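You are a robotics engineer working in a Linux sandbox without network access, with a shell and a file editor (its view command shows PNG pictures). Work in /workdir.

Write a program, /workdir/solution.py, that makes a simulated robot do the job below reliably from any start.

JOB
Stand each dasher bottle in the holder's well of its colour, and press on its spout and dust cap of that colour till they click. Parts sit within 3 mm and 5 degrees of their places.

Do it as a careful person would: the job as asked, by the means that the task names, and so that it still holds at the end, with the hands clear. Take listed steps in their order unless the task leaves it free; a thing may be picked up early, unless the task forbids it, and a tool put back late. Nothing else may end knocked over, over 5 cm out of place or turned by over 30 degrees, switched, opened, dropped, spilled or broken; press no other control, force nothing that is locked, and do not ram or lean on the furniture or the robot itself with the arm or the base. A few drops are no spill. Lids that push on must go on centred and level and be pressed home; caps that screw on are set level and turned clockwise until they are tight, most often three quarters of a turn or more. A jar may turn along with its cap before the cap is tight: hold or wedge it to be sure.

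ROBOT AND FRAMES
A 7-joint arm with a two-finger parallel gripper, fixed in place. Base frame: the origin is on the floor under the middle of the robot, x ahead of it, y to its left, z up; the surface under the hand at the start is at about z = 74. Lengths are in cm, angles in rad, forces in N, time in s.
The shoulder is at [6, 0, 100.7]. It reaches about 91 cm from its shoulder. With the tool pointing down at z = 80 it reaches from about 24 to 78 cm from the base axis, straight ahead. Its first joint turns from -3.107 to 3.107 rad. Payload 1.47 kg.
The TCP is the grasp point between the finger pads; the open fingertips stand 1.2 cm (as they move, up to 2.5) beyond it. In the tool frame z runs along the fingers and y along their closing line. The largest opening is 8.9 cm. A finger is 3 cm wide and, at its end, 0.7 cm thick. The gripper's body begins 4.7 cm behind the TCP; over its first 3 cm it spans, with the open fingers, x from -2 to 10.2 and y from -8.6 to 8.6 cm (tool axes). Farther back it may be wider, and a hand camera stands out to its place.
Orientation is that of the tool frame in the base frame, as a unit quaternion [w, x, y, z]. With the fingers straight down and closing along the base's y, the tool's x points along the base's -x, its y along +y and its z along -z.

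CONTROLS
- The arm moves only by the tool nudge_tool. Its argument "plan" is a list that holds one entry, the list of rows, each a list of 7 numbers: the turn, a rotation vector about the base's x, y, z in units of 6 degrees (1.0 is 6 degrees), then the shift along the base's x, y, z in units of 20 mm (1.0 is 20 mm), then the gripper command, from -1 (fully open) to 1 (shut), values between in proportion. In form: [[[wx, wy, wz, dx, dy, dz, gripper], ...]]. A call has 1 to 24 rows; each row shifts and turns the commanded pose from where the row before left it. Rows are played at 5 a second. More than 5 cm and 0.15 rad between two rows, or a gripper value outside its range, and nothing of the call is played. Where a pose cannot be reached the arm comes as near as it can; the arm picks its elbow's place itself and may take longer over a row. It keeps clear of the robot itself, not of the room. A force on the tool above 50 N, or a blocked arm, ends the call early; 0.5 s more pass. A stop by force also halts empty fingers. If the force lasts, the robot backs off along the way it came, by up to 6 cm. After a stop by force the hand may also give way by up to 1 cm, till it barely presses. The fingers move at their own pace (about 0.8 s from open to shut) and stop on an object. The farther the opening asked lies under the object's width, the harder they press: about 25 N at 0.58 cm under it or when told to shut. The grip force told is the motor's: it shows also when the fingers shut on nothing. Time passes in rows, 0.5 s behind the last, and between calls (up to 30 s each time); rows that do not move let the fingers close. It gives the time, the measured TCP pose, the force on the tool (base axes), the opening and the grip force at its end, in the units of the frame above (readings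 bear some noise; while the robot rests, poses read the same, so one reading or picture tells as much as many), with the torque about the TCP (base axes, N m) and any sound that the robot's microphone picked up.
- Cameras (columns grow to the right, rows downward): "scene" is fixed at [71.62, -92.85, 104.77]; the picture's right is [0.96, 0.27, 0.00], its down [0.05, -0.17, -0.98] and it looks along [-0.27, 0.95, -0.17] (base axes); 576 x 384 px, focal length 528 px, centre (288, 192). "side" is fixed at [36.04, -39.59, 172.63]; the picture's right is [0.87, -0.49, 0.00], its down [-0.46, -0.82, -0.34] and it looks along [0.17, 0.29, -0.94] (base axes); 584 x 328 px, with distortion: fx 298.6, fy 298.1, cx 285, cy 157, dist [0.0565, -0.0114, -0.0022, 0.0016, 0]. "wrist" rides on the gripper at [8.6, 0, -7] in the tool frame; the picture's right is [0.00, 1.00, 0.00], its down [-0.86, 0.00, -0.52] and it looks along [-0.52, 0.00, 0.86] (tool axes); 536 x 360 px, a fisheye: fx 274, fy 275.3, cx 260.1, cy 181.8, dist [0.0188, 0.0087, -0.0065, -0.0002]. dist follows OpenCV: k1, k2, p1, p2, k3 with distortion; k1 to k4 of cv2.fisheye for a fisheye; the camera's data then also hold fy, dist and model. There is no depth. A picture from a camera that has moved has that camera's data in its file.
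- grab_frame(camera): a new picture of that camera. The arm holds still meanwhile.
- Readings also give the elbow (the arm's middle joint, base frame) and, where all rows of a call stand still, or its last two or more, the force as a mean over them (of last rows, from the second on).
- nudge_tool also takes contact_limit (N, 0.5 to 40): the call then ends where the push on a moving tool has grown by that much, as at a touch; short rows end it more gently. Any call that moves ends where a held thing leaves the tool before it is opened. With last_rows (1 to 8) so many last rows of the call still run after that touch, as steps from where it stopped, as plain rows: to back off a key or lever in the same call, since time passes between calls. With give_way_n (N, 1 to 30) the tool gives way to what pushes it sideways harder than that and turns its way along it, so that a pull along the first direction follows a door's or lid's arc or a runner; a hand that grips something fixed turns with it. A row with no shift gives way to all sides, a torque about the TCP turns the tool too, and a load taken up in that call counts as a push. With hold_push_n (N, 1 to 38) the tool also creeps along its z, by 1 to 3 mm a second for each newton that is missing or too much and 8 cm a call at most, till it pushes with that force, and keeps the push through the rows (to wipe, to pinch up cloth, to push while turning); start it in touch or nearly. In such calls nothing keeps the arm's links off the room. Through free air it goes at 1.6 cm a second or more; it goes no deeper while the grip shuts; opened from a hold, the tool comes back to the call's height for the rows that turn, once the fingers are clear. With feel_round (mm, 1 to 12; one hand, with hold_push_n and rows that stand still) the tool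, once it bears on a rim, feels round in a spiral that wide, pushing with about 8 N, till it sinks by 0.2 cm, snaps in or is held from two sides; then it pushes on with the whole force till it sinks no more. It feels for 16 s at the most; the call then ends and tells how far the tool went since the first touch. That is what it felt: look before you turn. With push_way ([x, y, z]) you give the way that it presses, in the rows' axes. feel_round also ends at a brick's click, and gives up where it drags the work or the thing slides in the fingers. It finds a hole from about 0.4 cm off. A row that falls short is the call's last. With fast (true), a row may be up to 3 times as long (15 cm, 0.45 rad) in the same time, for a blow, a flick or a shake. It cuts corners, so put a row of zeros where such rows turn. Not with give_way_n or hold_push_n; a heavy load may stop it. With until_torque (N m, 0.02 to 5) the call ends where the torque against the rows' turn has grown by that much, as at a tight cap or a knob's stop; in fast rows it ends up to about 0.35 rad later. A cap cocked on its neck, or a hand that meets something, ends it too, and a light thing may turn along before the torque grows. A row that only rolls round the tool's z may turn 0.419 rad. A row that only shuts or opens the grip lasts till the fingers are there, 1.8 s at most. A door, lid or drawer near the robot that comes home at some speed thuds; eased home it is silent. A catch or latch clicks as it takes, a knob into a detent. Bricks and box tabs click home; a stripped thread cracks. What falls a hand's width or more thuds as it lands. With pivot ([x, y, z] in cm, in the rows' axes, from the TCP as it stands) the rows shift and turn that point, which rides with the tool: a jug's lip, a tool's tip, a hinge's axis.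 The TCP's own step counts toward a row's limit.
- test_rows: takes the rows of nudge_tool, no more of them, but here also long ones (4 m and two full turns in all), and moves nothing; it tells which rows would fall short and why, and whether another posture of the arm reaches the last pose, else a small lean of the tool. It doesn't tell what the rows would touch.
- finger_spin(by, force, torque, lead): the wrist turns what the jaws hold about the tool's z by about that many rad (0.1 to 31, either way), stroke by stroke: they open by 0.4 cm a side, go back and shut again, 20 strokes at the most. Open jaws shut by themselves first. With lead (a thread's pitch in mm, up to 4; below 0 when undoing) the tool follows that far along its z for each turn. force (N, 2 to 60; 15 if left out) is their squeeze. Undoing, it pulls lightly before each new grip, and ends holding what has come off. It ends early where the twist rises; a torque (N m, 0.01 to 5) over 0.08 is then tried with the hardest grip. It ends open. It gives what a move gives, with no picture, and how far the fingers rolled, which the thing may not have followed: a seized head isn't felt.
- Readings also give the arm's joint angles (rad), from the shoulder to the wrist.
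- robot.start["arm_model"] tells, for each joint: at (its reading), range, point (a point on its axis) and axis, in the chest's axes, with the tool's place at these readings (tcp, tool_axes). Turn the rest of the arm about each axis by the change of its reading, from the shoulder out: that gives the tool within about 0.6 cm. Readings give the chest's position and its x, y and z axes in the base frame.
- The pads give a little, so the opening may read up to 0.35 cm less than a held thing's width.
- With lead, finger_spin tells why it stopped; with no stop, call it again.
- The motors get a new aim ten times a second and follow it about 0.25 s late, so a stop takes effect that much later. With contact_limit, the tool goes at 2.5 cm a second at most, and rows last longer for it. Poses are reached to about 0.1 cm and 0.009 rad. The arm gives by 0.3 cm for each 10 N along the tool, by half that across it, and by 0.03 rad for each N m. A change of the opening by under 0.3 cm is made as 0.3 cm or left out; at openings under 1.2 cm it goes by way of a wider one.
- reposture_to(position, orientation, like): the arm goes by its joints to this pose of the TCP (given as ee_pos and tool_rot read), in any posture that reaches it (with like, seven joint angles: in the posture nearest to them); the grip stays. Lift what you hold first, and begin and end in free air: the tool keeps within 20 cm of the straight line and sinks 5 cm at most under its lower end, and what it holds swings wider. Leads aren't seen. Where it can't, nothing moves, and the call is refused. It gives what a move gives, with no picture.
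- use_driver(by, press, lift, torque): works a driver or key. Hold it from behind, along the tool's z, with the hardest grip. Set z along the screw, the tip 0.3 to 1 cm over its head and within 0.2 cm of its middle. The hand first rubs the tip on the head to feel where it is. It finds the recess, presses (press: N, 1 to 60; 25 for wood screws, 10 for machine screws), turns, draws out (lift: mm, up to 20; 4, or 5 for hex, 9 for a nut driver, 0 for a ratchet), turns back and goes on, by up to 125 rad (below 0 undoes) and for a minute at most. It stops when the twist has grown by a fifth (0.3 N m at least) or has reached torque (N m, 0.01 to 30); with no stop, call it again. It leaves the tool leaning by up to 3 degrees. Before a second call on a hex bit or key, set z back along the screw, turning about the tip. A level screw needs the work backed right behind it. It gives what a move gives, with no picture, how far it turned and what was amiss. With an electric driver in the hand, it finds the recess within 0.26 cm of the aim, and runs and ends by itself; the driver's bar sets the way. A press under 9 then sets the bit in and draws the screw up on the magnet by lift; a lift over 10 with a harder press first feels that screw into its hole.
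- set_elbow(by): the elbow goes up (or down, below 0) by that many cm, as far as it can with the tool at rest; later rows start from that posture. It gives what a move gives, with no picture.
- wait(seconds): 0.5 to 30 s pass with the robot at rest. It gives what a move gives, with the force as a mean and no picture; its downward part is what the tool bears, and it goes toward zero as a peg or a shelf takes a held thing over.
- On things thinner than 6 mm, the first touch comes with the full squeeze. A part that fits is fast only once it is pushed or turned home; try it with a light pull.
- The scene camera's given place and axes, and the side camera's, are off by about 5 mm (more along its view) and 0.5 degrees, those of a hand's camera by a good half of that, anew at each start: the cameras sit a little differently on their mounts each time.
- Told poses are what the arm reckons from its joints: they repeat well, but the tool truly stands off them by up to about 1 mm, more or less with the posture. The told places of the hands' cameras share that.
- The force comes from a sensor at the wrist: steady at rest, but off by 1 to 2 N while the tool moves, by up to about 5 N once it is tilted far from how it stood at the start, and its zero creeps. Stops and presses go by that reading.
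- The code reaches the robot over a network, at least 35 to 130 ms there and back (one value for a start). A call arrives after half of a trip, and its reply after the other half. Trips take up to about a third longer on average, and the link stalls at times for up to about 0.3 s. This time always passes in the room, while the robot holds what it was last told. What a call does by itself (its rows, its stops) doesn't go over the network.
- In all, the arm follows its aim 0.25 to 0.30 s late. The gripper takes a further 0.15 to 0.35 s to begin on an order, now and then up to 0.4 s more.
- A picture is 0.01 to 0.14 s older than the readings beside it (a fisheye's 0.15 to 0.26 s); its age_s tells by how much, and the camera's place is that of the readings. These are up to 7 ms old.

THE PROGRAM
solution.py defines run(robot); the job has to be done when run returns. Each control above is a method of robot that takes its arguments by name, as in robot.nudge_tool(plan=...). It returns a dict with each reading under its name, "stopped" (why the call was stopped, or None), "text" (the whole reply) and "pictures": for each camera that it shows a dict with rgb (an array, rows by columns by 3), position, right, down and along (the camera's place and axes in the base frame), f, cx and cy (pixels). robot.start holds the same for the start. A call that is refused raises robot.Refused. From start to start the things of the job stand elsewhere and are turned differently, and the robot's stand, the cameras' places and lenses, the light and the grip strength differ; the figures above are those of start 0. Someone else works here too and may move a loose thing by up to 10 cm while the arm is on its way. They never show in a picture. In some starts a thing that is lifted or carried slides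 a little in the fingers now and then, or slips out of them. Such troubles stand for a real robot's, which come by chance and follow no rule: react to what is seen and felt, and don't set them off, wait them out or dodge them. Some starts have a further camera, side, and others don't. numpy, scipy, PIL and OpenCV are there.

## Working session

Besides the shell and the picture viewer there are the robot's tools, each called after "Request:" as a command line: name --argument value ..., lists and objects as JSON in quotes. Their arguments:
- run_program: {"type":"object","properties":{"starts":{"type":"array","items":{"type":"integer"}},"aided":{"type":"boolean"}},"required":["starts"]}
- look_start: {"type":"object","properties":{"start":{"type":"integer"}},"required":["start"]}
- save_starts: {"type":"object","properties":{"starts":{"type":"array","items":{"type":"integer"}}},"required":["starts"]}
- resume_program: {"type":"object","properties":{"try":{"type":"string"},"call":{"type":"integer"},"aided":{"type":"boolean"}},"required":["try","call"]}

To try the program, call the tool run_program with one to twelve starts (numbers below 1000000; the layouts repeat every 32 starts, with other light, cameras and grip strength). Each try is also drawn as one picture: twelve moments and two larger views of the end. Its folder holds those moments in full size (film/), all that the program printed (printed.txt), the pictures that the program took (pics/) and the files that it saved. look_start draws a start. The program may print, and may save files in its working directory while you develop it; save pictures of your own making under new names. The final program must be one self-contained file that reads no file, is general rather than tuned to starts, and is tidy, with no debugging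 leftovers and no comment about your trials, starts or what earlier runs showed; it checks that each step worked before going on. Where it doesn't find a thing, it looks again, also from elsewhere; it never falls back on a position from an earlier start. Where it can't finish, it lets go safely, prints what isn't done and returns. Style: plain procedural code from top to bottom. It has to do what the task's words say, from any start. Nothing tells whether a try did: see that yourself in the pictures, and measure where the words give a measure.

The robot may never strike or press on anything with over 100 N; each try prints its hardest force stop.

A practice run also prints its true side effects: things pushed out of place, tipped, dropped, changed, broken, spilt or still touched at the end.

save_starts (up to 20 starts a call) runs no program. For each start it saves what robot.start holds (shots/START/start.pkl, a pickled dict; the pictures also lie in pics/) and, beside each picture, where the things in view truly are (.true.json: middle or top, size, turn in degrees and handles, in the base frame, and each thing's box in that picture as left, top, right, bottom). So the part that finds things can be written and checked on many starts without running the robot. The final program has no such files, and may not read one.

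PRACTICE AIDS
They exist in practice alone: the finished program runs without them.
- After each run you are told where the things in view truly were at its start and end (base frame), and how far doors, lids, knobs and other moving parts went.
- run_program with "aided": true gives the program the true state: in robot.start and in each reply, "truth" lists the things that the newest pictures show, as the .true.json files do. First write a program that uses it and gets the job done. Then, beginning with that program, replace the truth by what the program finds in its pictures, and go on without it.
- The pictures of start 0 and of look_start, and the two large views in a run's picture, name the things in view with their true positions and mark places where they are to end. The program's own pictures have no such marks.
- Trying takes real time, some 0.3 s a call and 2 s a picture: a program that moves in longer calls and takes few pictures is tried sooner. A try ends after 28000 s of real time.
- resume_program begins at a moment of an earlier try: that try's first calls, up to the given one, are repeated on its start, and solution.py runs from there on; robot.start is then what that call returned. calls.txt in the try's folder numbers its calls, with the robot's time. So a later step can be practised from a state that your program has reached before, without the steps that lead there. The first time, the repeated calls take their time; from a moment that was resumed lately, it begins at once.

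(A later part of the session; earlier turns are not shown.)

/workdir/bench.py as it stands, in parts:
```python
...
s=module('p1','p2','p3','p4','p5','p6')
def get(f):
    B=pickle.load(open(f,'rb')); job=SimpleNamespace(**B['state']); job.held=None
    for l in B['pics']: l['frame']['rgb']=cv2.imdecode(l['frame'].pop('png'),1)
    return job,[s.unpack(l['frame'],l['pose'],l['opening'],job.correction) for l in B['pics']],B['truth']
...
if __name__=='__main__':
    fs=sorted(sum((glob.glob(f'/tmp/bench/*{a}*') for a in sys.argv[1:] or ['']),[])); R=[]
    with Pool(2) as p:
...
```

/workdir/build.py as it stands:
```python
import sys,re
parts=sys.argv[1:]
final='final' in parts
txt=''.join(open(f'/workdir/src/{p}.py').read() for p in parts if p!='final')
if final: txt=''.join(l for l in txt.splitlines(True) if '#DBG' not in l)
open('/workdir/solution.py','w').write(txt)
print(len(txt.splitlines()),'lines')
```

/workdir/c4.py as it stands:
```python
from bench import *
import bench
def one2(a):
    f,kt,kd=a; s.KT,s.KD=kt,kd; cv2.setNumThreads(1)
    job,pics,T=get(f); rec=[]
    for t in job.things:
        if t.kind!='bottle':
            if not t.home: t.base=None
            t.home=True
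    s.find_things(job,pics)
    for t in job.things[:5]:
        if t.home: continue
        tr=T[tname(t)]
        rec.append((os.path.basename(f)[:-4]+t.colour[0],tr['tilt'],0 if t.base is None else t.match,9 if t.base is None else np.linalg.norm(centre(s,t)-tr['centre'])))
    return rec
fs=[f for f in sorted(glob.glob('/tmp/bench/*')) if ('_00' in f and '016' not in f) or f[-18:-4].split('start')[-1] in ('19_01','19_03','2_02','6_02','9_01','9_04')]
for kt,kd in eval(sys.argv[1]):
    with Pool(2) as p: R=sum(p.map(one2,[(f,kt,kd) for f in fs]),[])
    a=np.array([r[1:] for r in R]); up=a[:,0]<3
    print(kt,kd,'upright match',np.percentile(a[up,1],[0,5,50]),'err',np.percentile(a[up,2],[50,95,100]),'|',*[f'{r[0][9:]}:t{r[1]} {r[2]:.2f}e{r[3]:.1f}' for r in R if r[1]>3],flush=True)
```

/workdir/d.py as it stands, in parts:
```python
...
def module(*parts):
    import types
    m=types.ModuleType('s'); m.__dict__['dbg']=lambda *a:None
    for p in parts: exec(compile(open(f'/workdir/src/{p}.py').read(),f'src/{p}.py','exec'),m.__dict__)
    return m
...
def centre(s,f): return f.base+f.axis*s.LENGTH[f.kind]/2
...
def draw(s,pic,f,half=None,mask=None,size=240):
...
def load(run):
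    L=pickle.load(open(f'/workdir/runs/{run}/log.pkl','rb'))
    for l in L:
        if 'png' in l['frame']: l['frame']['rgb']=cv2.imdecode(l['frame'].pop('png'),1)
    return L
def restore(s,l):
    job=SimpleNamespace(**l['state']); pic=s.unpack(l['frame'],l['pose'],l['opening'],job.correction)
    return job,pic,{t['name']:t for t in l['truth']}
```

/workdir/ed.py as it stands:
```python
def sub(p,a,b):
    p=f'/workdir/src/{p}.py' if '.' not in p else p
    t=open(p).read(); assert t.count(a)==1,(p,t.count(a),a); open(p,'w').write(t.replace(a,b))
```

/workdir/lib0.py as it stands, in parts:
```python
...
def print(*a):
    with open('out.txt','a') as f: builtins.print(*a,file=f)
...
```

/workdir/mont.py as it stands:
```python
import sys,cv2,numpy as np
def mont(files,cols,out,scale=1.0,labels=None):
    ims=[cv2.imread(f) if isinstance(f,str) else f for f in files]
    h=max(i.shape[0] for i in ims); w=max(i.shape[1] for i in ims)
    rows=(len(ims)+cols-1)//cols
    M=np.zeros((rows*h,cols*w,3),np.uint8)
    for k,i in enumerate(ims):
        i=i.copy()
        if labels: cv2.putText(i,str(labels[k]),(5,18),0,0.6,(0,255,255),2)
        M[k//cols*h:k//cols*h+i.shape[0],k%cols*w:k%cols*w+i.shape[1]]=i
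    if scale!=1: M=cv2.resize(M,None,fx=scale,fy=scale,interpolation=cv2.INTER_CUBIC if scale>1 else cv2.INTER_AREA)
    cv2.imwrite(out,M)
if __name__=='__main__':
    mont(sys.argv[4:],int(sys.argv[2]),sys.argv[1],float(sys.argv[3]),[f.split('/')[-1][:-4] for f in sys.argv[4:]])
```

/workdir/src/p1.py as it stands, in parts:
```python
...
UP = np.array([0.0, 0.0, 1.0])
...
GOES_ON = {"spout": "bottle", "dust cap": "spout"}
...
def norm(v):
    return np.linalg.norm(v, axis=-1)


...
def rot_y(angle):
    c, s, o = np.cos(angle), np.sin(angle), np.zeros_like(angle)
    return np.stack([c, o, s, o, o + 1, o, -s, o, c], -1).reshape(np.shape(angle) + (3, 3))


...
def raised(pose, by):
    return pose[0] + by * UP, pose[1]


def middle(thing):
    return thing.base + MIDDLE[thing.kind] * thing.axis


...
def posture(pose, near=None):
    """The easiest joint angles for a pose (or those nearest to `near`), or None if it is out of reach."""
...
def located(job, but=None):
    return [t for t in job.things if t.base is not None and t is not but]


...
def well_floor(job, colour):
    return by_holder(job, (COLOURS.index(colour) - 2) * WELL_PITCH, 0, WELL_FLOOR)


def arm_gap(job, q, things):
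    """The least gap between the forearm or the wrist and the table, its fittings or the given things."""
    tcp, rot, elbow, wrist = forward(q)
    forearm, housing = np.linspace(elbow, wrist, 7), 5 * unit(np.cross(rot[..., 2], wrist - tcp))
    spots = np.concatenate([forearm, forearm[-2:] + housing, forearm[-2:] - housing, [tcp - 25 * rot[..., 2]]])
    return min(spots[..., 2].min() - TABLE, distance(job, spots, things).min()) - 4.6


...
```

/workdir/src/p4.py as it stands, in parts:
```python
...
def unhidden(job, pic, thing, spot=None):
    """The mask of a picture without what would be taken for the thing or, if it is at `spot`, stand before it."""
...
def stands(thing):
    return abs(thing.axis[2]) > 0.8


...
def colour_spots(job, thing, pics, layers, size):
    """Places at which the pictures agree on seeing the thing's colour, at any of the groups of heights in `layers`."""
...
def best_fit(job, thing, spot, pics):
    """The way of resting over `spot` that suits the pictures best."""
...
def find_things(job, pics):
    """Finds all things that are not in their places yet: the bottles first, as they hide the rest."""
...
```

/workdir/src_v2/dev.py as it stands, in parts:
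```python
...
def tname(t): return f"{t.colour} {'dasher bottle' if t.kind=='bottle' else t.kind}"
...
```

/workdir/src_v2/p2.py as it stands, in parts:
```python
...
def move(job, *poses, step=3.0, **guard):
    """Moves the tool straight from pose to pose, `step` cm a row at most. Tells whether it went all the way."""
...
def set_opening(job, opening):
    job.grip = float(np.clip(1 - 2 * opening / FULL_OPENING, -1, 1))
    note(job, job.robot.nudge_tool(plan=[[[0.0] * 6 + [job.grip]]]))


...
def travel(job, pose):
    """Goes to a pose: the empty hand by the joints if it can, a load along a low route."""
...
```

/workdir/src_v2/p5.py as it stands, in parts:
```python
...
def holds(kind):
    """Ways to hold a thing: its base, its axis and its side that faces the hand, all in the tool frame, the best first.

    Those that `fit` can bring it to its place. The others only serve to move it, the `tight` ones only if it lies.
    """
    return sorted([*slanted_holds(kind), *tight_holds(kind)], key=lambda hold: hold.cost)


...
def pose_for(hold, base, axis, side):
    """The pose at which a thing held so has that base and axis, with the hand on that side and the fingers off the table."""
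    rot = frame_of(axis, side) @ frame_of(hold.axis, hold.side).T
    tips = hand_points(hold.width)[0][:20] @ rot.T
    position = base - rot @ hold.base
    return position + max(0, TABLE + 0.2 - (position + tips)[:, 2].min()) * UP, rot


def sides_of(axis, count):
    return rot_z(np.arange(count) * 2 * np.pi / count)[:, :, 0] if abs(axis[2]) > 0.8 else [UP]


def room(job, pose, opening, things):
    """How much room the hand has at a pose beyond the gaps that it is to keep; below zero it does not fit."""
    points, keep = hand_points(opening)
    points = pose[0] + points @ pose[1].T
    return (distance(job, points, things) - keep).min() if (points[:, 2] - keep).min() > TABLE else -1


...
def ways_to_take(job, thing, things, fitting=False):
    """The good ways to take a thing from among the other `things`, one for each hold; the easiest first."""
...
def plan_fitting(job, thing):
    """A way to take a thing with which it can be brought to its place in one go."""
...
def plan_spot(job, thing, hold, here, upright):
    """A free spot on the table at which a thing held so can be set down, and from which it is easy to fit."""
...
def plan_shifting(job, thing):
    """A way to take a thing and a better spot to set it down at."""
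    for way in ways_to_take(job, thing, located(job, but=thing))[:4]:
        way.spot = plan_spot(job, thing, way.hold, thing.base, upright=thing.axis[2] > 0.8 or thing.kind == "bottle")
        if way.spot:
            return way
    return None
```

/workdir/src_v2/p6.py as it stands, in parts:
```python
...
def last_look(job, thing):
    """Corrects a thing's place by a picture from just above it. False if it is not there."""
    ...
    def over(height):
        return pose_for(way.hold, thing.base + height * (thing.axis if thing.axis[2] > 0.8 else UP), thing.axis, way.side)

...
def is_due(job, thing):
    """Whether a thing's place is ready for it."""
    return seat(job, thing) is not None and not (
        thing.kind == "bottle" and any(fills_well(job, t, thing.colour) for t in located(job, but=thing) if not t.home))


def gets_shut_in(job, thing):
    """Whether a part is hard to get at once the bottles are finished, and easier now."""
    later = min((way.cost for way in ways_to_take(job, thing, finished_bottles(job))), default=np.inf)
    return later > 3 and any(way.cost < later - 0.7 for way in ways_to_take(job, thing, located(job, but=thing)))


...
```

```bash
cd /workdir && python3 - <<'E'
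t=open('c4.py').read()
t=t.replace("    s.find_things(job,pics)\n","""    F=[]; bf=s.best_fit
    def spy(job,t,spot,pics):
        f=bf(job,t,spot,pics)
        if np.linalg.norm(centre(s,f)-T[tname(t)]['centre'])>2: F.append(f.match)
        return f
    s.best_fit=spy; s.find_things(job,pics); s.best_fit=bf
""").replace("np.linalg.norm(centre(s,t)-tr['centre'])))","np.linalg.norm(centre(s,t)-tr['centre']),max(F,default=0)))").replace("'|',","'false',np.sort(list(set(a[:,3])))[-5:],'|',")
open('c4.py','w').write(t)
E
export OMP_NUM_THREADS=1 OPENBLAS_NUM_THREADS=1; time python3 c4.py "[(0.,1.),(1.,0.6),(1.,0.9),(1.3,0.9),(0.8,0.8)]"
```

```text
0.0 1.0 upright match [0.3  0.37 0.66] err [0.14 0.27 0.32] false [0.28 0.32 0.33 0.35 0.39] | 19_01y:t90 0.00e9.0 19_03y:t90 0.26e0.1 19_03b:t12 0.26e0.2 2_02r:t90 0.53e0.2 2_02p:t11 0.38e0.4 6_02y:t9 0.00e9.0 6_02b:t90 0.39e0.0 9_01y:t90 0.00e9.0 9_04y:t90 0.00e9.0 9_04p:t9 0.27e0.2
1.0 0.6 upright match [0.4  0.48 0.62] err [0.19 0.35 0.37] false [0.37 0.38 0.38 0.39 0.4 ] | 19_01y:t90 0.65e0.2 19_03y:t90 0.65e0.2 19_03b:t12 0.46e0.3 2_02r:t90 0.60e0.1 2_02p:t11 0.51e0.5 6_02y:t9 0.69e0.4 6_02b:t90 0.69e0.0 9_01y:t90 0.58e0.0 9_04y:t90 0.59e0.0 9_04p:t9 0.38e0.6
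1.0 0.9 upright match [0.42 0.48 0.67] err [0.18 0.32 0.35] false [0.39 0.39 0.4  0.4  0.43] | 19_01y:t90 0.66e0.2 19_03y:t90 0.67e0.2 19_03b:t12 0.48e0.3 2_02r:t90 0.62e0.0 2_02p:t11 0.54e0.5 6_02y:t9 0.69e0.5 6_02b:t90 0.71e0.1 9_01y:t90 0.62e0.1 9_04y:t90 0.64e0.1 9_04p:t9 0.41e0.6
1.3 0.9 upright match [0.43 0.51 0.67] err [0.19 0.33 0.36] false [0.41 0.41 0.41 0.44 0.45] | 19_01y:t90 0.67e0.2 19_03y:t90 0.68e0.2 19_03b:t12 0.52e0.3 2_02r:t90 0.63e0.1 2_02p:t11 0.57e0.5 6_02y:t9 0.71e0.5 6_02b:t90 0.72e0.1 9_01y:t90 0.63e0.0 9_04y:t90 0.64e0.0 9_04p:t9 0.43e0.6
0.8 0.8 upright match [0.4  0.44 0.66] err [0.18 0.33 0.35] false [0.35 0.36 0.39 0.39 0.4 ] | 19_01y:t90 0.63e0.2 19_03y:t90 0.63e0.2 19_03b:t12 0.44e0.2 2_02r:t90 0.60e0.1 2_02p:t11 0.50e0.5 6_02y:t9 0.65e0.5 6_02b:t90 0.68e0.0 9_01y:t90 0.58e0.1 9_04y:t90 0.60e0.1 9_04p:t9 0.38e0.6
real	4m39.866s
user	9m9.718s
sys	0m3.216s
```

```bash
cd /workdir && python3 - <<'E'
from ed import sub
sub('p3','KT * light @ tint + KD * maps["dark"]','1.2 * light @ tint + 0.8 * maps["dark"]')
sub('p1','LEAST_MATCH = {"bottle": 0.22','LEAST_MATCH = {"bottle": 0.3')
sub('p4','rot_y(0.28)','rot_y(0.2)')
E
cat > c2.py <<'E'
from d import *
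s=module('p1','p2','p3','p4','p5','p6')
L=load('016_start19')
for c in (80,400,595):
    l=[l for l in L if l['call']>c][0]
    job,pic,T=restore(s,l); job.held=None
    t=job.things[1]; print(t.base,t.axis,t.match, t.tries,s.is_due(job,t))
    if t.base is None: continue
    print(s.plan_fitting(job,t),s.plan_shifting(job,t))
    for w in s.ways_to_take(job,t,s.located(job,but=t))[:4]:
        print(w.hold.label,w.cost,s.plan_spot(job,t,w.hold,t.base,True))
h=[h for h in s.holds('bottle') if h.label=='slant 60'][0]
for side in s.sides_of(s.UP,12):
    p=s.pose_for(h,np.array([60,20,74.]),s.UP,side); q=s.posture(p); print(side,s.room(job,p,5.8,[]),q,s.posture(s.raised(p,12)), q is not None and s.arm_gap(job,q,[]))
E
python3 c2.py | cut -c1-300
```

```text
[67.92 27.51 76.2 ] [-0.49  0.87 -0.  ] 0.2510594470910411 0 True
namespace(hold=namespace(base=array([-4.3,  0. ,  4.3]), axis=array([ 0.87,  0.  , -0.5 ]), side=array([-0.5 ,  0.  , -0.87]), label='slant 60', width=4.4, slack=0, fits=True, tight=False, cost=0.0), side=array([0., 0., 1.]), opening=6.2, cost=np.float64(0.8341844122449147), spot=None) namespace(hol
slant -60 0.1307792304982826 None
slant 60 0.22361450963195081 namespace(base=array([65.16, 30.05, 74.  ]), axis=array([0., 0., 1.]), side=array([-1.,  0.,  0.]), cost=np.float64(0.4297901498491009))
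site 3.5 turn 0 lean 0 across 0 0.8523636501622677 None
[67.92 27.59 76.2 ] [-0.5   0.87 -0.  ] 0.2543413177023029 0 True
None None
site 3.5 turn 180 lean 0 across 0 0.8462258156197706 None
site 3.5 turn 0 lean 0 across 0 0.8675591382285053 None
site 3.5 turn 0 lean 15 across 0 0.9686531434904178 None
None [-0.49  0.87 -0.  ] 0.24825027989535442 0 True
[1. 0. 0.] 4.959522597997154 None None False
[0.87 0.5  0.  ] 3.736463209344319 None None False
[0.5  0.87 0.  ] 2.817119273400324 None None False
[0. 1. 0.] 1.598930829274027 [ 0.78  1.21 -0.21  0.86 -0.59  1.77  2.31] [ 0.8   1.04 -0.22  0.85 -0.64  1.91  2.18] 10.369301167321623
[-0.5   0.87  0.  ] 1.6723355819846208 [ 0.84  0.79 -0.15  1.65 -0.99  1.24  2.38] [ 0.82  0.56 -0.11  1.67 -0.99  1.38  2.21] 10.172077843108402
[-0.87  0.5   0.  ] 1.6723355819846208 [ 0.99  0.96 -0.2   1.71  1.78 -0.89 -0.59] [ 0.86  0.26 -0.23  2.13 -1.41  0.89  2.23] 2.1387274289838905
[-1.  0.  0.] 2.8325799864153125 [ 0.86  0.74 -0.23  2.35  0.63 -0.9   0.1 ] [ 0.72  0.35 -0.03  2.38  0.93 -0.75 -0.37] 4.153869077058992
[-0.87 -0.5   0.  ] 3.214247892561321 [ 0.06  0.71  0.16  2.42 -0.28 -1.   -0.11] [ 0.16  0.28  0.01  2.52 -0.46 -0.73  0.17] 6.598203911860859
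[-0.5  -0.87  0.  ] 4.28566812643496 [-0.17  0.84  0.08  1.99 -1.36 -0.9   0.33] [-0.31  0.56  0.23  1.98 -1.64 -0.82  0.73] 5.98480229299245
[-0. -1.  0.] 5.704440846956949 [-0.13  0.68  0.15  1.83  1.16  1.09 -2.41] [-0.1   0.44  0.1   1.86  1.12  1.21 -2.21] 13.015068007797671
[ 0.5  -0.87  0.  ] 7.151538684083897 [-0.07  1.02  0.11  1.22  0.77  1.57 -2.35] [-0.07  0.82  0.09  1.22  0.8   1.71 -2.23] 13.77207784313489
[ 0.87 -0.5   0.  ] 6.4759674959806794 None None False
```

```bash
cd /workdir && python3 - <<'E'
from ed import sub
sub('p1','TOP_HEIGHT = {"bottle": 10.0, "spout"','TOP_HEIGHT = {"spout"')
sub('p4','''    for top in {t.colour: t for t in job.things if t.home}.values():''','''    for top in {t.colour: t for t in job.things if t.home and t.kind != "bottle"}.values():''')
sub('p4','''norm((spot - top.base)[:2]) > 1.3:''','''norm((spot - top.base)[:2]) > 1:''')
sub('p4','''def seat(job, thing):
    """Where a thing's base belongs, or None while what it goes on is not in its place."""
    if thing.kind == "bottle":
        return well_floor(job, thing.colour)
    below = next(t for t in job.things if t.colour == thing.colour and t.kind == GOES_ON[thing.kind])
    return''','''def under(job, part):
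    return next(t for t in job.things if t.colour == part.colour and t.kind == GOES_ON[part.kind])


def seat(job, thing):
    """Where a thing's base belongs, or None while what it goes on is not in its place."""
    if thing.kind == "bottle":
        return well_floor(job, thing.colour)
    below = under(job, thing)
    return''')
sub('p6','''    def over(height):
        return pose_for(way.hold, thing.base + height * (thing.axis if thing.axis[2] > 0.8 else UP), thing.axis, way.side)

    set_opening(job, way.opening)
    if travel(job, over(10)) and move(job, over(6), step=0.5, contact_limit=5) and (thing.home or last_look(job, thing)):
        move(job, over(6), over(0), step=0.5, contact_limit=5)
    return norm(job.pose[0] - over(0)[0]) < 0.45
''','''    set_opening(job, way.opening)
    pose = pose_for(way.hold, thing.base, thing.axis, way.side)
    if travel(job, raised(pose, 10)) and move(job, raised(pose, 6), step=0.5, contact_limit=5) and (thing.home or last_look(job, thing)):
        pose = pose_for(way.hold, thing.base, thing.axis, way.side)
        move(job, raised(pose, 6), pose, step=0.5, contact_limit=5)
    return norm(job.pose[0] - pose[0]) < 0.45
''')
sub('p6','''        thing.failed.append((way.hold, way.side))
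        way.spot = plan_spot(''','''        thing.failed.append((way.hold, way.side))
        if thing.kind == "spout":
            under(job, thing).home = False
        way.spot = plan_spot(''')
sub('p5','''    for way in ways_to_take(job, thing, located(job, but=thing))[:4]:
        way.spot = plan_spot(job, thing, way.hold, thing.base, upright=thing.axis[2] > 0.8 or thing.kind == "bottle")
''','''    stances = [True] if thing.axis[2] > 0.8 else [True, False] if thing.kind == "bottle" else [False]
    for upright, way in product(stances, ways_to_take(job, thing, located(job, but=thing))[:4]):
        way.spot = plan_spot(job, thing, way.hold, thing.base, upright)
''')
sub('p6','''    for thing in first + [t for t in loose if t.kind != "bottle" and gets_shut_in(job, t)]:''','''    for thing in first + [t for t in loose if (not stands(t) if t.kind == "bottle" else gets_shut_in(job, t))]:''')
sub('p6','''first those that are in the way or would be shut in, then''','''first those that are in the way, have toppled or would be shut in, then''')
E
cat > c5.py <<'E'
from bench import *
def one2(f):
    cv2.setNumThreads(1); job,pics,T=get(f); out=''
    bare=[t for t in job.things[:5] if t.home and not job.things[5+job.things[:5].index(t)].home] if 0 else [job.things[i] for i in range(5) if job.things[i].home and not job.things[5+i].home]
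    for b in bare:
        keep=[(t.home,t.base,t.axis) for t in job.things]
        for t in job.things:
            if not t.home: t.base=None
            t.home=t is not b
        s.find_things(job,pics); tr=T[tname(b)]
        out+=f" {b.colour[0]}:"+('MISS' if b.base is None else f"{b.match:.2f}e{np.linalg.norm(centre(s,b)-tr['centre']):.1f}t{tr['tilt']}/{np.degrees(np.arccos(b.axis[2])):.0f}")
        for t,k in zip(job.things,keep): t.home,t.base,t.axis=k
    return os.path.basename(f)[:-4]+out if out else None
with Pool(2) as p:
    for r in p.imap(one2,sorted(glob.glob('/tmp/bench/*'))):
        if r: print(r,flush=True)
E
export OMP_NUM_THREADS=1 OPENBLAS_NUM_THREADS=1; time python3 c5.py
```

```text
014_start13_01 b:0.53e0.1t0/0 p:0.60e0.3t0/0
014_start7_02 r:0.58e0.2t0/0
016_start19_03 g:0.59e0.1t0/0
016_start19_13 r:0.56e0.3t0/0 g:0.56e0.2t0/0
016_start2_02 b:0.62e0.1t0/0
016_start2_10 r:0.52e0.3t11/11 y:0.44e0.3t0/0 g:0.40e0.1t0/0 b:0.60e0.1t0/0
016_start2_11 r:0.50e0.4t11/11 y:0.44e0.3t0/0 g:0.41e0.1t0/0 b:0.63e0.1t0/0
016_start2_18 r:0.49e0.4t12/11 g:MISS
016_start2_19 r:0.47e0.2t0/0
016_start2_20 r:0.47e0.1t0/0
016_start6_02 g:0.57e0.3t0/0
016_start6_05 r:0.56e0.1t0/0 g:0.57e0.3t0/0 b:0.54e0.1t11/11 p:0.68e0.2t0/0
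016_start6_08 b:0.57e0.1t0/0
016_start9_04 g:0.55e0.2t0/0
016_start9_07 r:0.51e0.1t0/0 g:0.52e0.2t0/0 b:0.51e0.4t9/11 p:0.69e0.2t0/0
016_start9_10 r:0.50e0.1t0/0 g:0.55e0.2t0/0 b:0.48e0.4t9/11 p:0.66e0.2t0/0
016_start9_11 r:0.54e0.2t0/0 g:MISS b:0.50e0.4t9/11
016_start9_12 r:0.53e0.1t0/0 g:0.49e0.1t0/0 b:0.60e0.2t0/0
real	0m31.416s
user	1m0.431s
sys	0m0.891s
```

```bash
cd /workdir && cat > c6.py <<'E'
from bench import *
rows=[]
for f in ('016_start2_18','016_start9_11'):
    job,pics,T=get(f'/tmp/bench/{f}.pkl'); t=job.things[2]; t.home=False; print(T[tname(t)]['centre'],[tname(x) for x in job.things if x.home])
    for x in job.things:
        if not x.home and x is not t: x.base=None
    for layer in ((1,3,5,7),(2.2,)):
        for sp in s.colour_spots(job,t,pics,[layer],4):
            r=s.best_fit(job,t,sp,pics); print(layer,sp,r.match,r.shown,centre(s,r))
    rows.append(np.hstack([draw(s,p,t,size=190,mask=s.unhidden(job,p,t,s.middle(t))) for p in pics]))
cv2.imwrite('v/t.png',np.vstack(rows))
E
python3 c6.py
```

```text
[53.3, 6.1, 80.2] ['red dasher bottle', 'yellow dasher bottle', 'blue dasher bottle', 'yellow spout', 'blue spout']
(1, 3, 5, 7) [53.04  6.37 74.  ] 0.26376139679730143 0.4098639455782313 [53.1   6.53 80.72]
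(1, 3, 5, 7) [74.05 -8.26 74.  ] 0.08675123858322724 0.6476190476190476 [73.82 -8.2  79.25]
(1, 3, 5, 7) [72.35 10.83 74.  ] 0.09531196471332123 0.6341463414634146 [71.9  11.09 79.25]
(2.2,) [53.04  6.37 74.  ] 0.26376139679730143 0.4098639455782313 [53.1   6.53 80.72]
(2.2,) [74.05 -8.26 74.  ] 0.08675123858322724 0.6476190476190476 [73.82 -8.2  79.25]
(2.2,) [72.56 11.05 74.  ] 0.09401916772150139 0.6298701298701299 [71.93 11.28 79.25]
[49.8, 2.5, 80.2] ['red dasher bottle', 'yellow dasher bottle', 'blue dasher bottle', 'purple dasher bottle', 'yellow spout', 'purple spout']
(1, 3, 5, 7) [49.61  2.62 74.  ] 0.26779612911021117 0.45733788395904434 [49.7   3.15 80.71]
(1, 3, 5, 7) [ 55.91 -21.74  74.  ] 0.08168433244680486 0.8161290322580645 [ 56.48 -20.39  79.25]
(1, 3, 5, 7) [44.64 19.35 74.  ] 0.06039894698334823 0.8205128205128205 [45.21 19.28 79.25]
(2.2,) [49.61  2.62 74.  ] 0.26779612911021117 0.45733788395904434 [49.7   3.15 80.71]
(2.2,) [ 56.12 -21.95  74.  ] 0.06527497345834975 0.7984 [ 56.85 -21.88  79.25]
(2.2,) [44.64 19.35 74.  ] 0.06039894698334823 0.8205128205128205 [45.21 19.28 79.25]
```

View /workdir/v/t.png

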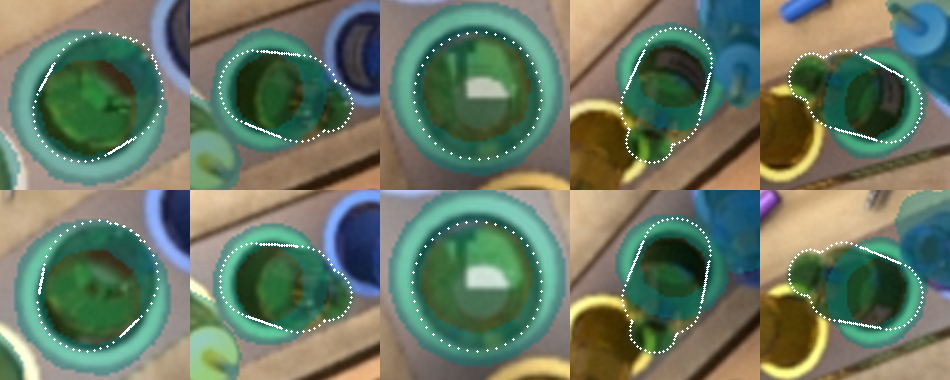

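```bash
cd /workdir && python3 - <<'E'
from ed import sub
sub('p4','''    for a, b in zip(rim, rim[1:]):
''','''    for a, b in zip(rim, rim[1:]) if spot is None or thing.kind != "bottle" else ():
''')
sub('p4','''            before = thing is not job.held and norm(''','''            before = norm(''')
E
export OMP_NUM_THREADS=1 OPENBLAS_NUM_THREADS=1; time python3 c5.py; python3 bench.py
```

```text
014_start13_01 b:0.50e0.1t0/0 p:0.50e0.2t0/0
014_start7_02 r:0.58e0.1t0/0
016_start19_03 g:0.56e0.3t0/0
016_start19_13 r:0.57e0.3t0/0 g:0.57e0.3t0/0
016_start2_02 b:0.54e0.1t0/0
016_start2_10 r:0.53e0.3t11/11 y:0.53e0.2t0/0 g:0.51e0.1t0/0 b:0.54e0.1t0/0
016_start2_11 r:0.50e0.3t11/11 y:0.52e0.2t0/0 g:0.52e0.1t0/0 b:0.53e0.1t0/0
016_start2_18 r:0.53e0.3t12/11 g:0.55e0.1t0/0
016_start2_19 r:0.58e0.2t0/0
016_start2_20 r:0.57e0.2t0/0
016_start6_02 g:0.59e0.1t0/0
016_start6_05 r:0.56e0.1t0/0 g:0.58e0.1t0/0 b:0.56e0.2t11/11 p:0.49e0.1t0/0
016_start6_08 b:0.53e0.2t0/0
016_start9_04 g:0.55e0.1t0/0
016_start9_07 r:0.57e0.3t0/0 g:0.56e0.1t0/0 b:0.54e0.3t9/11 p:0.48e0.2t0/0
016_start9_10 r:0.57e0.3t0/0 g:0.56e0.1t0/0 b:0.52e0.3t9/11 p:0.48e0.2t0/0
016_start9_11 r:0.58e0.3t0/0 g:0.54e0.1t0/0 b:0.54e0.3t9/11
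016_start9_12 r:0.58e0.3t0/0 g:0.54e0.1t0/0 b:0.51e0.2t0/0
013_start15_00  bs:0.41e0.3
014_start13_01  bs:0.44e0.5t71+19
014_start5_00  bs:0.50e0.5t91-13
014_start9_00  yb:0.43e0.3
016_start2_02  pb:0.43e0.2t11+0
016_start2_10  pb:0.45e0.1t11+0
016_start2_18  pb:0.44e0.2t11+0
016_start9_00  yb:0.43e0.3
016_start9_04  pb:0.42e0.4t9+2
bottle 134 match pct [0.42 0.46 0.66] err pct [0.17 0.34 0.37]
spout 174 match pct [0.41 0.48 0.62] err pct [0.16 0.32 0.51]
dust cap 199 match pct [0.63 0.69 0.76] err pct [0.12 0.26 0.31]
real	0m31.789s
user	1m1.219s
sys	0m0.682s
```

```bash
cd /workdir && python3 build.py p1 p2 p3 p4 p5 p6 dev x4
```

```text
1379 lines
```

Request:
run_program --starts '[2,6,19,5,8,17]' --aided true

```text
start 2: the program ran to its end; ended at 1241 s after 650 calls; force stops 0; side effects: none; picture: runs/017_start2/film.png
truly, at the start (base frame, cm): red dasher bottle middle [47.4, 21.9, 79.2], turned 166.0 degrees; yellow dasher bottle middle [70.0, 1.1, 79.2], turned -146.0 degrees; green dasher bottle middle [78.1, 7.0, 79.2], turned 54.0 degrees; blue dasher bottle middle [62.0, 10.6, 79.2], turned -140.0 degrees; purple dasher bottle middle [59.7, 22.4, 79.2], turned -110.0 degrees; red spout middle [52.1, 26.7, 75.3], turned -140.0 degrees; red dust cap middle [40.9, -4.4, 74.8], turned 155.0 degrees; yellow spout middle [45.4, -10.7, 75.3], turned -152.0 degrees; yellow dust cap middle [32.9, 11.7, 74.8], turned 50.0 degrees; green spout middle [73.1, 11.5, 75.3], turned -13.0 degrees; green dust cap middle [74.2, -8.5, 74.8], turned -123.0 degrees; blue spout middle [31.4, 0.5, 75.3], turned -156.0 degrees; blue dust cap middle [56.5, 16.5, 74.8], turned 146.0 degrees; purple spout middle [57.1, -20.7, 75.3], turned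 166.0 degrees; purple dust cap middle [26.7, 5.9, 74.8], turned 58.0 degrees; spout block middle [46.8, -0.6, 75.3], turned -45.0 degrees
truly, at the end (base frame, cm): red dasher bottle middle [43.9, 15.7, 80.2], turned -19.0 degrees; yellow dasher bottle middle [48.5, 10.8, 80.2], turned -144.0 degrees; green dasher bottle middle [53.3, 6.0, 80.2], turned 51.0 degrees; blue dasher bottle middle [58.1, 1.3, 80.2], turned -155.0 degrees; purple dasher bottle middle [63.0, -3.7, 80.2], turned -139.0 degrees; red spout middle [43.9, 15.7, 86.9], turned 59.0 degrees; red dust cap middle [43.9, 15.7, 88.6], turned 67.0 degrees; yellow spout middle [48.5, 10.8, 86.9], turned -5.0 degrees; yellow dust cap middle [48.5, 10.8, 88.6], turned 81.0 degrees; green spout middle [53.3, 6.0, 86.9], turned 69.0 degrees; green dust cap middle [53.3, 6.0, 88.6], turned 52.0 degrees; blue spout middle [58.1, 1.3, 86.9], turned 83.0 degrees; blue dust cap middle [58.1, 1.3, 88.6], turned 89.0 degrees; purple spout middle [63.0, -3.7, 86.9], turned 174.0 degrees; purple dust cap middle [63.0, -3.7, 88.6], turned -153.0 degrees; spout block middle [46.8, -0.6, 75.3], turned -45.0 degrees
All bottles stand in their wells with spouts and dust caps on.

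start 6: the program ran to its end; ended at 1251 s after 666 calls; force stops 0; side effects: none; picture: runs/017_start6/film.png
truly, at the start (base frame, cm): red dasher bottle middle [70.1, -6.7, 79.2], turned -86.0 degrees; yellow dasher bottle middle [60.9, 27.9, 79.2], turned -42.0 degrees; green dasher bottle middle [60.1, -13.7, 79.2], turned 154.0 degrees; blue dasher bottle middle [45.1, 24.5, 79.2], turned 94.0 degrees; purple dasher bottle middle [71.4, 19.6, 79.2], turned -107.0 degrees; red spout middle [71.0, 7.8, 75.3], turned -149.0 degrees; red dust cap middle [62.9, 2.6, 74.8], turned -124.0 degrees; yellow spout middle [38.2, 23.3, 75.3], turned 139.0 degrees; yellow dust cap middle [36.8, 8.9, 74.8], turned 57.0 degrees; green spout middle [31.9, 19.9, 75.3], turned -156.0 degrees; green dust cap middle [36.3, -14.5, 74.8], turned -20.0 degrees; blue spout middle [61.5, 20.2, 75.3], turned 91.0 degrees; blue dust cap middle [63.7, 9.2, 74.8], turned 159.0 degrees; purple spout middle [32.2, -0.2, 75.3], turned 126.0 degrees; purple dust cap middle [35.2, -9.7, 74.8], turned 81.0 degrees; spout block middle [42.7, 6.5, 75.3], turned -90.0 degrees
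truly, at the end (base frame, cm): red dasher bottle middle [52.0, 20.1, 80.2], turned -57.0 degrees; yellow dasher bottle middle [51.9, 13.2, 80.2], turned -58.0 degrees; green dasher bottle middle [52.0, 6.4, 80.2], turned -177.0 degrees; blue dasher bottle middle [52.1, -0.3, 80.2], turned 99.0 degrees; purple dasher bottle middle [52.1, -7.1, 80.2], turned -136.0 degrees; red spout middle [52.0, 20.1, 86.9], turned 101.0 degrees; red dust cap middle [52.0, 20.1, 88.6], turned 90.0 degrees; yellow spout middle [51.9, 13.2, 86.9], turned -6.0 degrees; yellow dust cap middle [51.9, 13.2, 88.6], turned -48.0 degrees; green spout middle [52.0, 6.4, 86.9], turned -37.0 degrees; green dust cap middle [52.0, 6.4, 88.6], turned 170.0 degrees; blue spout middle [52.1, -0.3, 86.9], turned -174.0 degrees; blue dust cap middle [52.1, -0.3, 88.6], turned -57.0 degrees; purple spout middle [52.1, -7.1, 86.9], turned -82.0 degrees; purple dust cap middle [52.1, -7.1, 88.6], turned -73.0 degrees; spout block middle [42.7, 6.5, 75.3], turned -90.0 degrees
All bottles stand in their wells with spouts and dust caps on.

start 19: the program ran to its end; ended at 1442 s after 749 calls; force stops 0; side effects: none; picture: runs/017_start19/film.png
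truly, at the start (base frame, cm): red dasher bottle middle [53.1, 56.0, 79.2], turned 94.0 degrees; yellow dasher bottle middle [27.9, 54.5, 79.2], turned 179.0 degrees; green dasher bottle middle [38.5, 55.3, 79.2], turned -125.0 degrees; blue dasher bottle middle [42.0, 20.1, 79.2], turned 169.0 degrees; purple dasher bottle middle [63.6, 54.5, 79.2], turned -146.0 degrees; red spout middle [51.4, 42.4, 75.3], turned 118.0 degrees; red dust cap middle [32.7, 19.0, 74.8], turned 3.0 degrees; yellow spout middle [68.4, 39.3, 75.3], turned -40.0 degrees; yellow dust cap middle [26.4, 22.5, 74.8], turned 10.0 degrees; green spout middle [21.5, 36.0, 75.3], turned -148.0 degrees; green dust cap middle [42.3, 49.2, 74.8], turned -17.0 degrees; blue spout middle [31.7, 45.7, 75.3], turned 67.0 degrees; blue dust cap middle [59.2, 18.4, 74.8], turned 160.0 degrees; purple spout middle [48.5, 20.8, 75.3], turned -170.0 degrees; purple dust cap middle [26.2, 27.8, 74.8], turned 178.0 degrees; spout block middle [43.5, 27.7, 75.3], turned 0.0 degrees
truly, at the end (base frame, cm): red dasher bottle middle [29.8, 37.0, 80.2], turned 110.0 degrees; yellow dasher bottle middle [36.7, 36.9, 80.2], turned 86.0 degrees; green dasher bottle middle [43.4, 36.9, 80.2], turned -139.0 degrees; blue dasher bottle middle [50.3, 36.9, 80.2], turned -178.0 degrees; purple dasher bottle middle [57.0, 37.0, 80.2], turned -150.0 degrees; red spout middle [29.8, 37.0, 86.9], turned -36.0 degrees; red dust cap middle [29.8, 37.0, 88.6], turned 134.0 degrees; yellow spout middle [36.7, 36.9, 86.9], turned 112.0 degrees; yellow dust cap middle [36.7, 36.9, 88.6], turned 103.0 degrees; green spout middle [43.4, 36.9, 86.9], turned -56.0 degrees; green dust cap middle [43.4, 36.9, 88.6], turned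 138.0 degrees; blue spout middle [50.3, 36.9, 86.9], turned -85.0 degrees; blue dust cap middle [50.3, 36.9, 88.6], turned -66.0 degrees; purple spout middle [57.0, 37.0, 86.9], turned -144.0 degrees; purple dust cap middle [57.0, 37.1, 88.6], turned -83.0 degrees; spout block middle [43.5, 27.7, 75.3], turned 0.0 degrees
All bottles stand in their wells with spouts and dust caps on.

start 5: the program ran to its end; ended at 1289 s after 676 calls; force stops 0; side effects: none; picture: runs/017_start5/film.png
truly, at the start (base frame, cm): red dasher bottle middle [31.6, 48.3, 79.2], turned -129.0 degrees; yellow dasher bottle middle [48.3, 53.9, 79.2], turned 74.0 degrees; green dasher bottle middle [34.1, 56.6, 79.2], turned -161.0 degrees; blue dasher bottle middle [44.9, 44.0, 79.2], turned 97.0 degrees; purple dasher bottle middle [65.9, 45.4, 79.2], turned -60.0 degrees; red spout middle [71.9, 37.0, 75.3], turned -55.0 degrees; red dust cap middle [72.0, 50.1, 74.8], turned -91.0 degrees; yellow spout middle [65.1, 18.1, 75.3], turned -160.0 degrees; yellow dust cap middle [30.3, 27.5, 74.8], turned -57.0 degrees; green spout middle [55.7, 48.8, 75.3], turned -63.0 degrees; green dust cap middle [31.4, 19.8, 74.8], turned 92.0 degrees; blue spout middle [44.8, 21.2, 75.3], turned -106.0 degrees; blue dust cap middle [70.4, 28.7, 74.8], turned 35.0 degrees; purple spout middle [53.8, 17.4, 75.3], turned -70.0 degrees; purple dust cap middle [38.6, 46.0, 74.8], turned -130.0 degrees; spout block middle [48.5, 27.7, 75.3], turned 0.0 degrees
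truly, at the end (base frame, cm): red dasher bottle middle [35.0, 36.9, 80.2], turned -145.0 degrees; yellow dasher bottle middle [41.8, 37.0, 80.2], turned 61.0 degrees; green dasher bottle middle [48.5, 36.9, 80.2], turned -177.0 degrees; blue dasher bottle middle [55.3, 37.0, 80.2], turned -68.0 degrees; purple dasher bottle middle [62.2, 37.0, 80.2], turned -59.0 degrees; red spout middle [35.0, 36.9, 86.9], turned 147.0 degrees; red dust cap middle [35.0, 36.9, 88.6], turned 85.0 degrees; yellow spout middle [41.8, 37.0, 86.9], turned -22.0 degrees; yellow dust cap middle [41.8, 37.0, 88.6], turned 105.0 degrees; green spout middle [48.5, 36.9, 86.9], turned -85.0 degrees; green dust cap middle [48.5, 36.9, 88.6], turned -54.0 degrees; blue spout middle [55.3, 37.0, 86.9], turned -84.0 degrees; blue dust cap middle [55.3, 37.0, 88.6], turned -36.0 degrees; purple spout middle [62.2, 37.0, 86.9], turned -137.0 degrees; purple dust cap middle [62.2, 37.0, 88.6], turned -96.0 degrees; spout block middle [48.5, 27.7, 75.3], turned 0.0 degrees
All bottles stand in their wells with spouts and dust caps on.

start 8: the program ran to its end; ended at 1456 s after 765 calls; force stops 0; side effects: none; picture: runs/017_start8/film.png
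truly, at the start (base frame, cm): red dasher bottle middle [47.4, 50.6, 79.2], turned -32.0 degrees; yellow dasher bottle middle [28.3, 49.8, 79.2], turned 92.0 degrees; green dasher bottle middle [55.6, 48.2, 79.2], turned -125.0 degrees; blue dasher bottle middle [35.1, 47.3, 79.2], turned -62.0 degrees; purple dasher bottle middle [71.4, 38.1, 79.2], turned -43.0 degrees; red spout middle [27.0, 26.2, 75.3], turned -83.0 degrees; red dust cap middle [50.3, 20.5, 74.8], turned 109.0 degrees; yellow spout middle [57.4, 37.1, 78.1], turned 155.0 degrees; yellow dust cap middle [25.4, 43.6, 74.8], turned -69.0 degrees; green spout middle [36.8, 19.9, 75.3], turned -99.0 degrees; green dust cap middle [63.6, 23.2, 74.8], turned 59.0 degrees; blue spout middle [71.7, 28.8, 75.3], turned -22.0 degrees; blue dust cap middle [60.1, 31.3, 74.8], turned -108.0 degrees; purple spout middle [30.1, 36.5, 78.1], turned 59.0 degrees; purple dust cap middle [30.3, 20.3, 74.8], turned -13.0 degrees; spout block middle [43.5, 27.7, 75.3], turned 0.0 degrees
truly, at the end (base frame, cm): red dasher bottle middle [30.0, 37.0, 80.2], turned -32.0 degrees; yellow dasher bottle middle [36.7, 36.9, 80.2], turned 74.0 degrees; green dasher bottle middle [43.6, 37.1, 80.2], turned -104.0 degrees; blue dasher bottle middle [50.3, 36.9, 80.2], turned 126.0 degrees; purple dasher bottle middle [57.2, 37.1, 80.2], turned -42.0 degrees; red spout middle [30.0, 37.0, 86.9], turned 115.0 degrees; red dust cap middle [30.0, 37.0, 88.6], turned 89.0 degrees; yellow spout middle [36.7, 36.9, 86.9], turned 141.0 degrees; yellow dust cap middle [36.7, 36.9, 88.6], turned 127.0 degrees; green spout middle [43.6, 37.1, 86.9], turned 96.0 degrees; green dust cap middle [43.6, 37.1, 88.6], turned 114.0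 degrees; blue spout middle [50.3, 36.9, 86.9], turned -18.0 degrees; blue dust cap middle [50.3, 36.9, 88.6], turned 141.0 degrees; purple spout middle [57.2, 37.1, 86.9], turned 95.0 degrees; purple dust cap middle [57.2, 37.1, 88.6], turned -43.0 degrees; spout block middle [43.5, 27.7, 75.3], turned 0.0 degrees
All bottles stand in their wells with spouts and dust caps on.

start 17: the program ran to its end; ended at 1144 s after 585 calls; force stops 0; side effects: none; picture: runs/017_start17/film.png
truly, at the start (base frame, cm): red dasher bottle middle [65.6, 43.6, 79.2], turned -112.0 degrees; yellow dasher bottle middle [41.1, 68.7, 79.2], turned -31.0 degrees; green dasher bottle middle [50.4, 26.2, 79.2], turned -126.0 degrees; blue dasher bottle middle [50.7, 50.8, 79.2], turned 154.0 degrees; purple dasher bottle middle [56.8, 54.9, 79.2], turned -113.0 degrees; red spout middle [34.4, 54.0, 78.1], turned 35.0 degrees; red dust cap middle [35.7, 30.2, 74.8], turned 177.0 degrees; yellow spout middle [22.0, 36.8, 75.3], turned 170.0 degrees; yellow dust cap middle [32.6, 67.2, 74.8], turned 173.0 degrees; green spout middle [43.1, 54.4, 75.3], turned 109.0 degrees; green dust cap middle [28.3, 34.0, 74.8], turned -141.0 degrees; blue spout middle [54.9, 33.4, 75.3], turned -86.0 degrees; blue dust cap middle [16.9, 46.7, 74.8], turned 155.0 degrees; purple spout middle [25.2, 63.4, 75.3], turned 89.0 degrees; purple dust cap middle [42.7, 27.5, 74.8], turned -61.0 degrees; spout block middle [32.7, 41.9, 75.3], turned -45.0 degrees
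truly, at the end (base frame, cm): red dasher bottle middle [29.7, 58.1, 80.2], turned -82.0 degrees; yellow dasher bottle middle [34.4, 53.3, 80.2], turned -31.0 degrees; green dasher bottle middle [39.1, 48.5, 80.2], turned 77.0 degrees; blue dasher bottle middle [43.9, 43.6, 80.2], turned 155.0 degrees; purple dasher bottle middle [48.9, 38.7, 80.2], turned -129.0 degrees; red spout middle [29.7, 58.1, 86.9], turned 6.0 degrees; red dust cap middle [29.7, 58.1, 88.6], turned -101.0 degrees; yellow spout middle [34.4, 53.3, 86.9], turned -161.0 degrees; yellow dust cap middle [34.4, 53.3, 88.6], turned -158.0 degrees; green spout middle [39.1, 48.5, 86.9], turned -113.0 degrees; green dust cap middle [39.1, 48.5, 88.6], turned 172.0 degrees; blue spout middle [43.9, 43.6, 86.9], turned -123.0 degrees; blue dust cap middle [43.9, 43.6, 88.6], turned -146.0 degrees; purple spout middle [48.9, 38.7, 86.9], turned 175.0 degrees; purple dust cap middle [48.9, 38.7, 88.6], turned -138.0 degrees; spout block middle [32.7, 41.9, 75.3], turned -45.0 degrees
All bottles stand in their wells with spouts and dust caps on.
```

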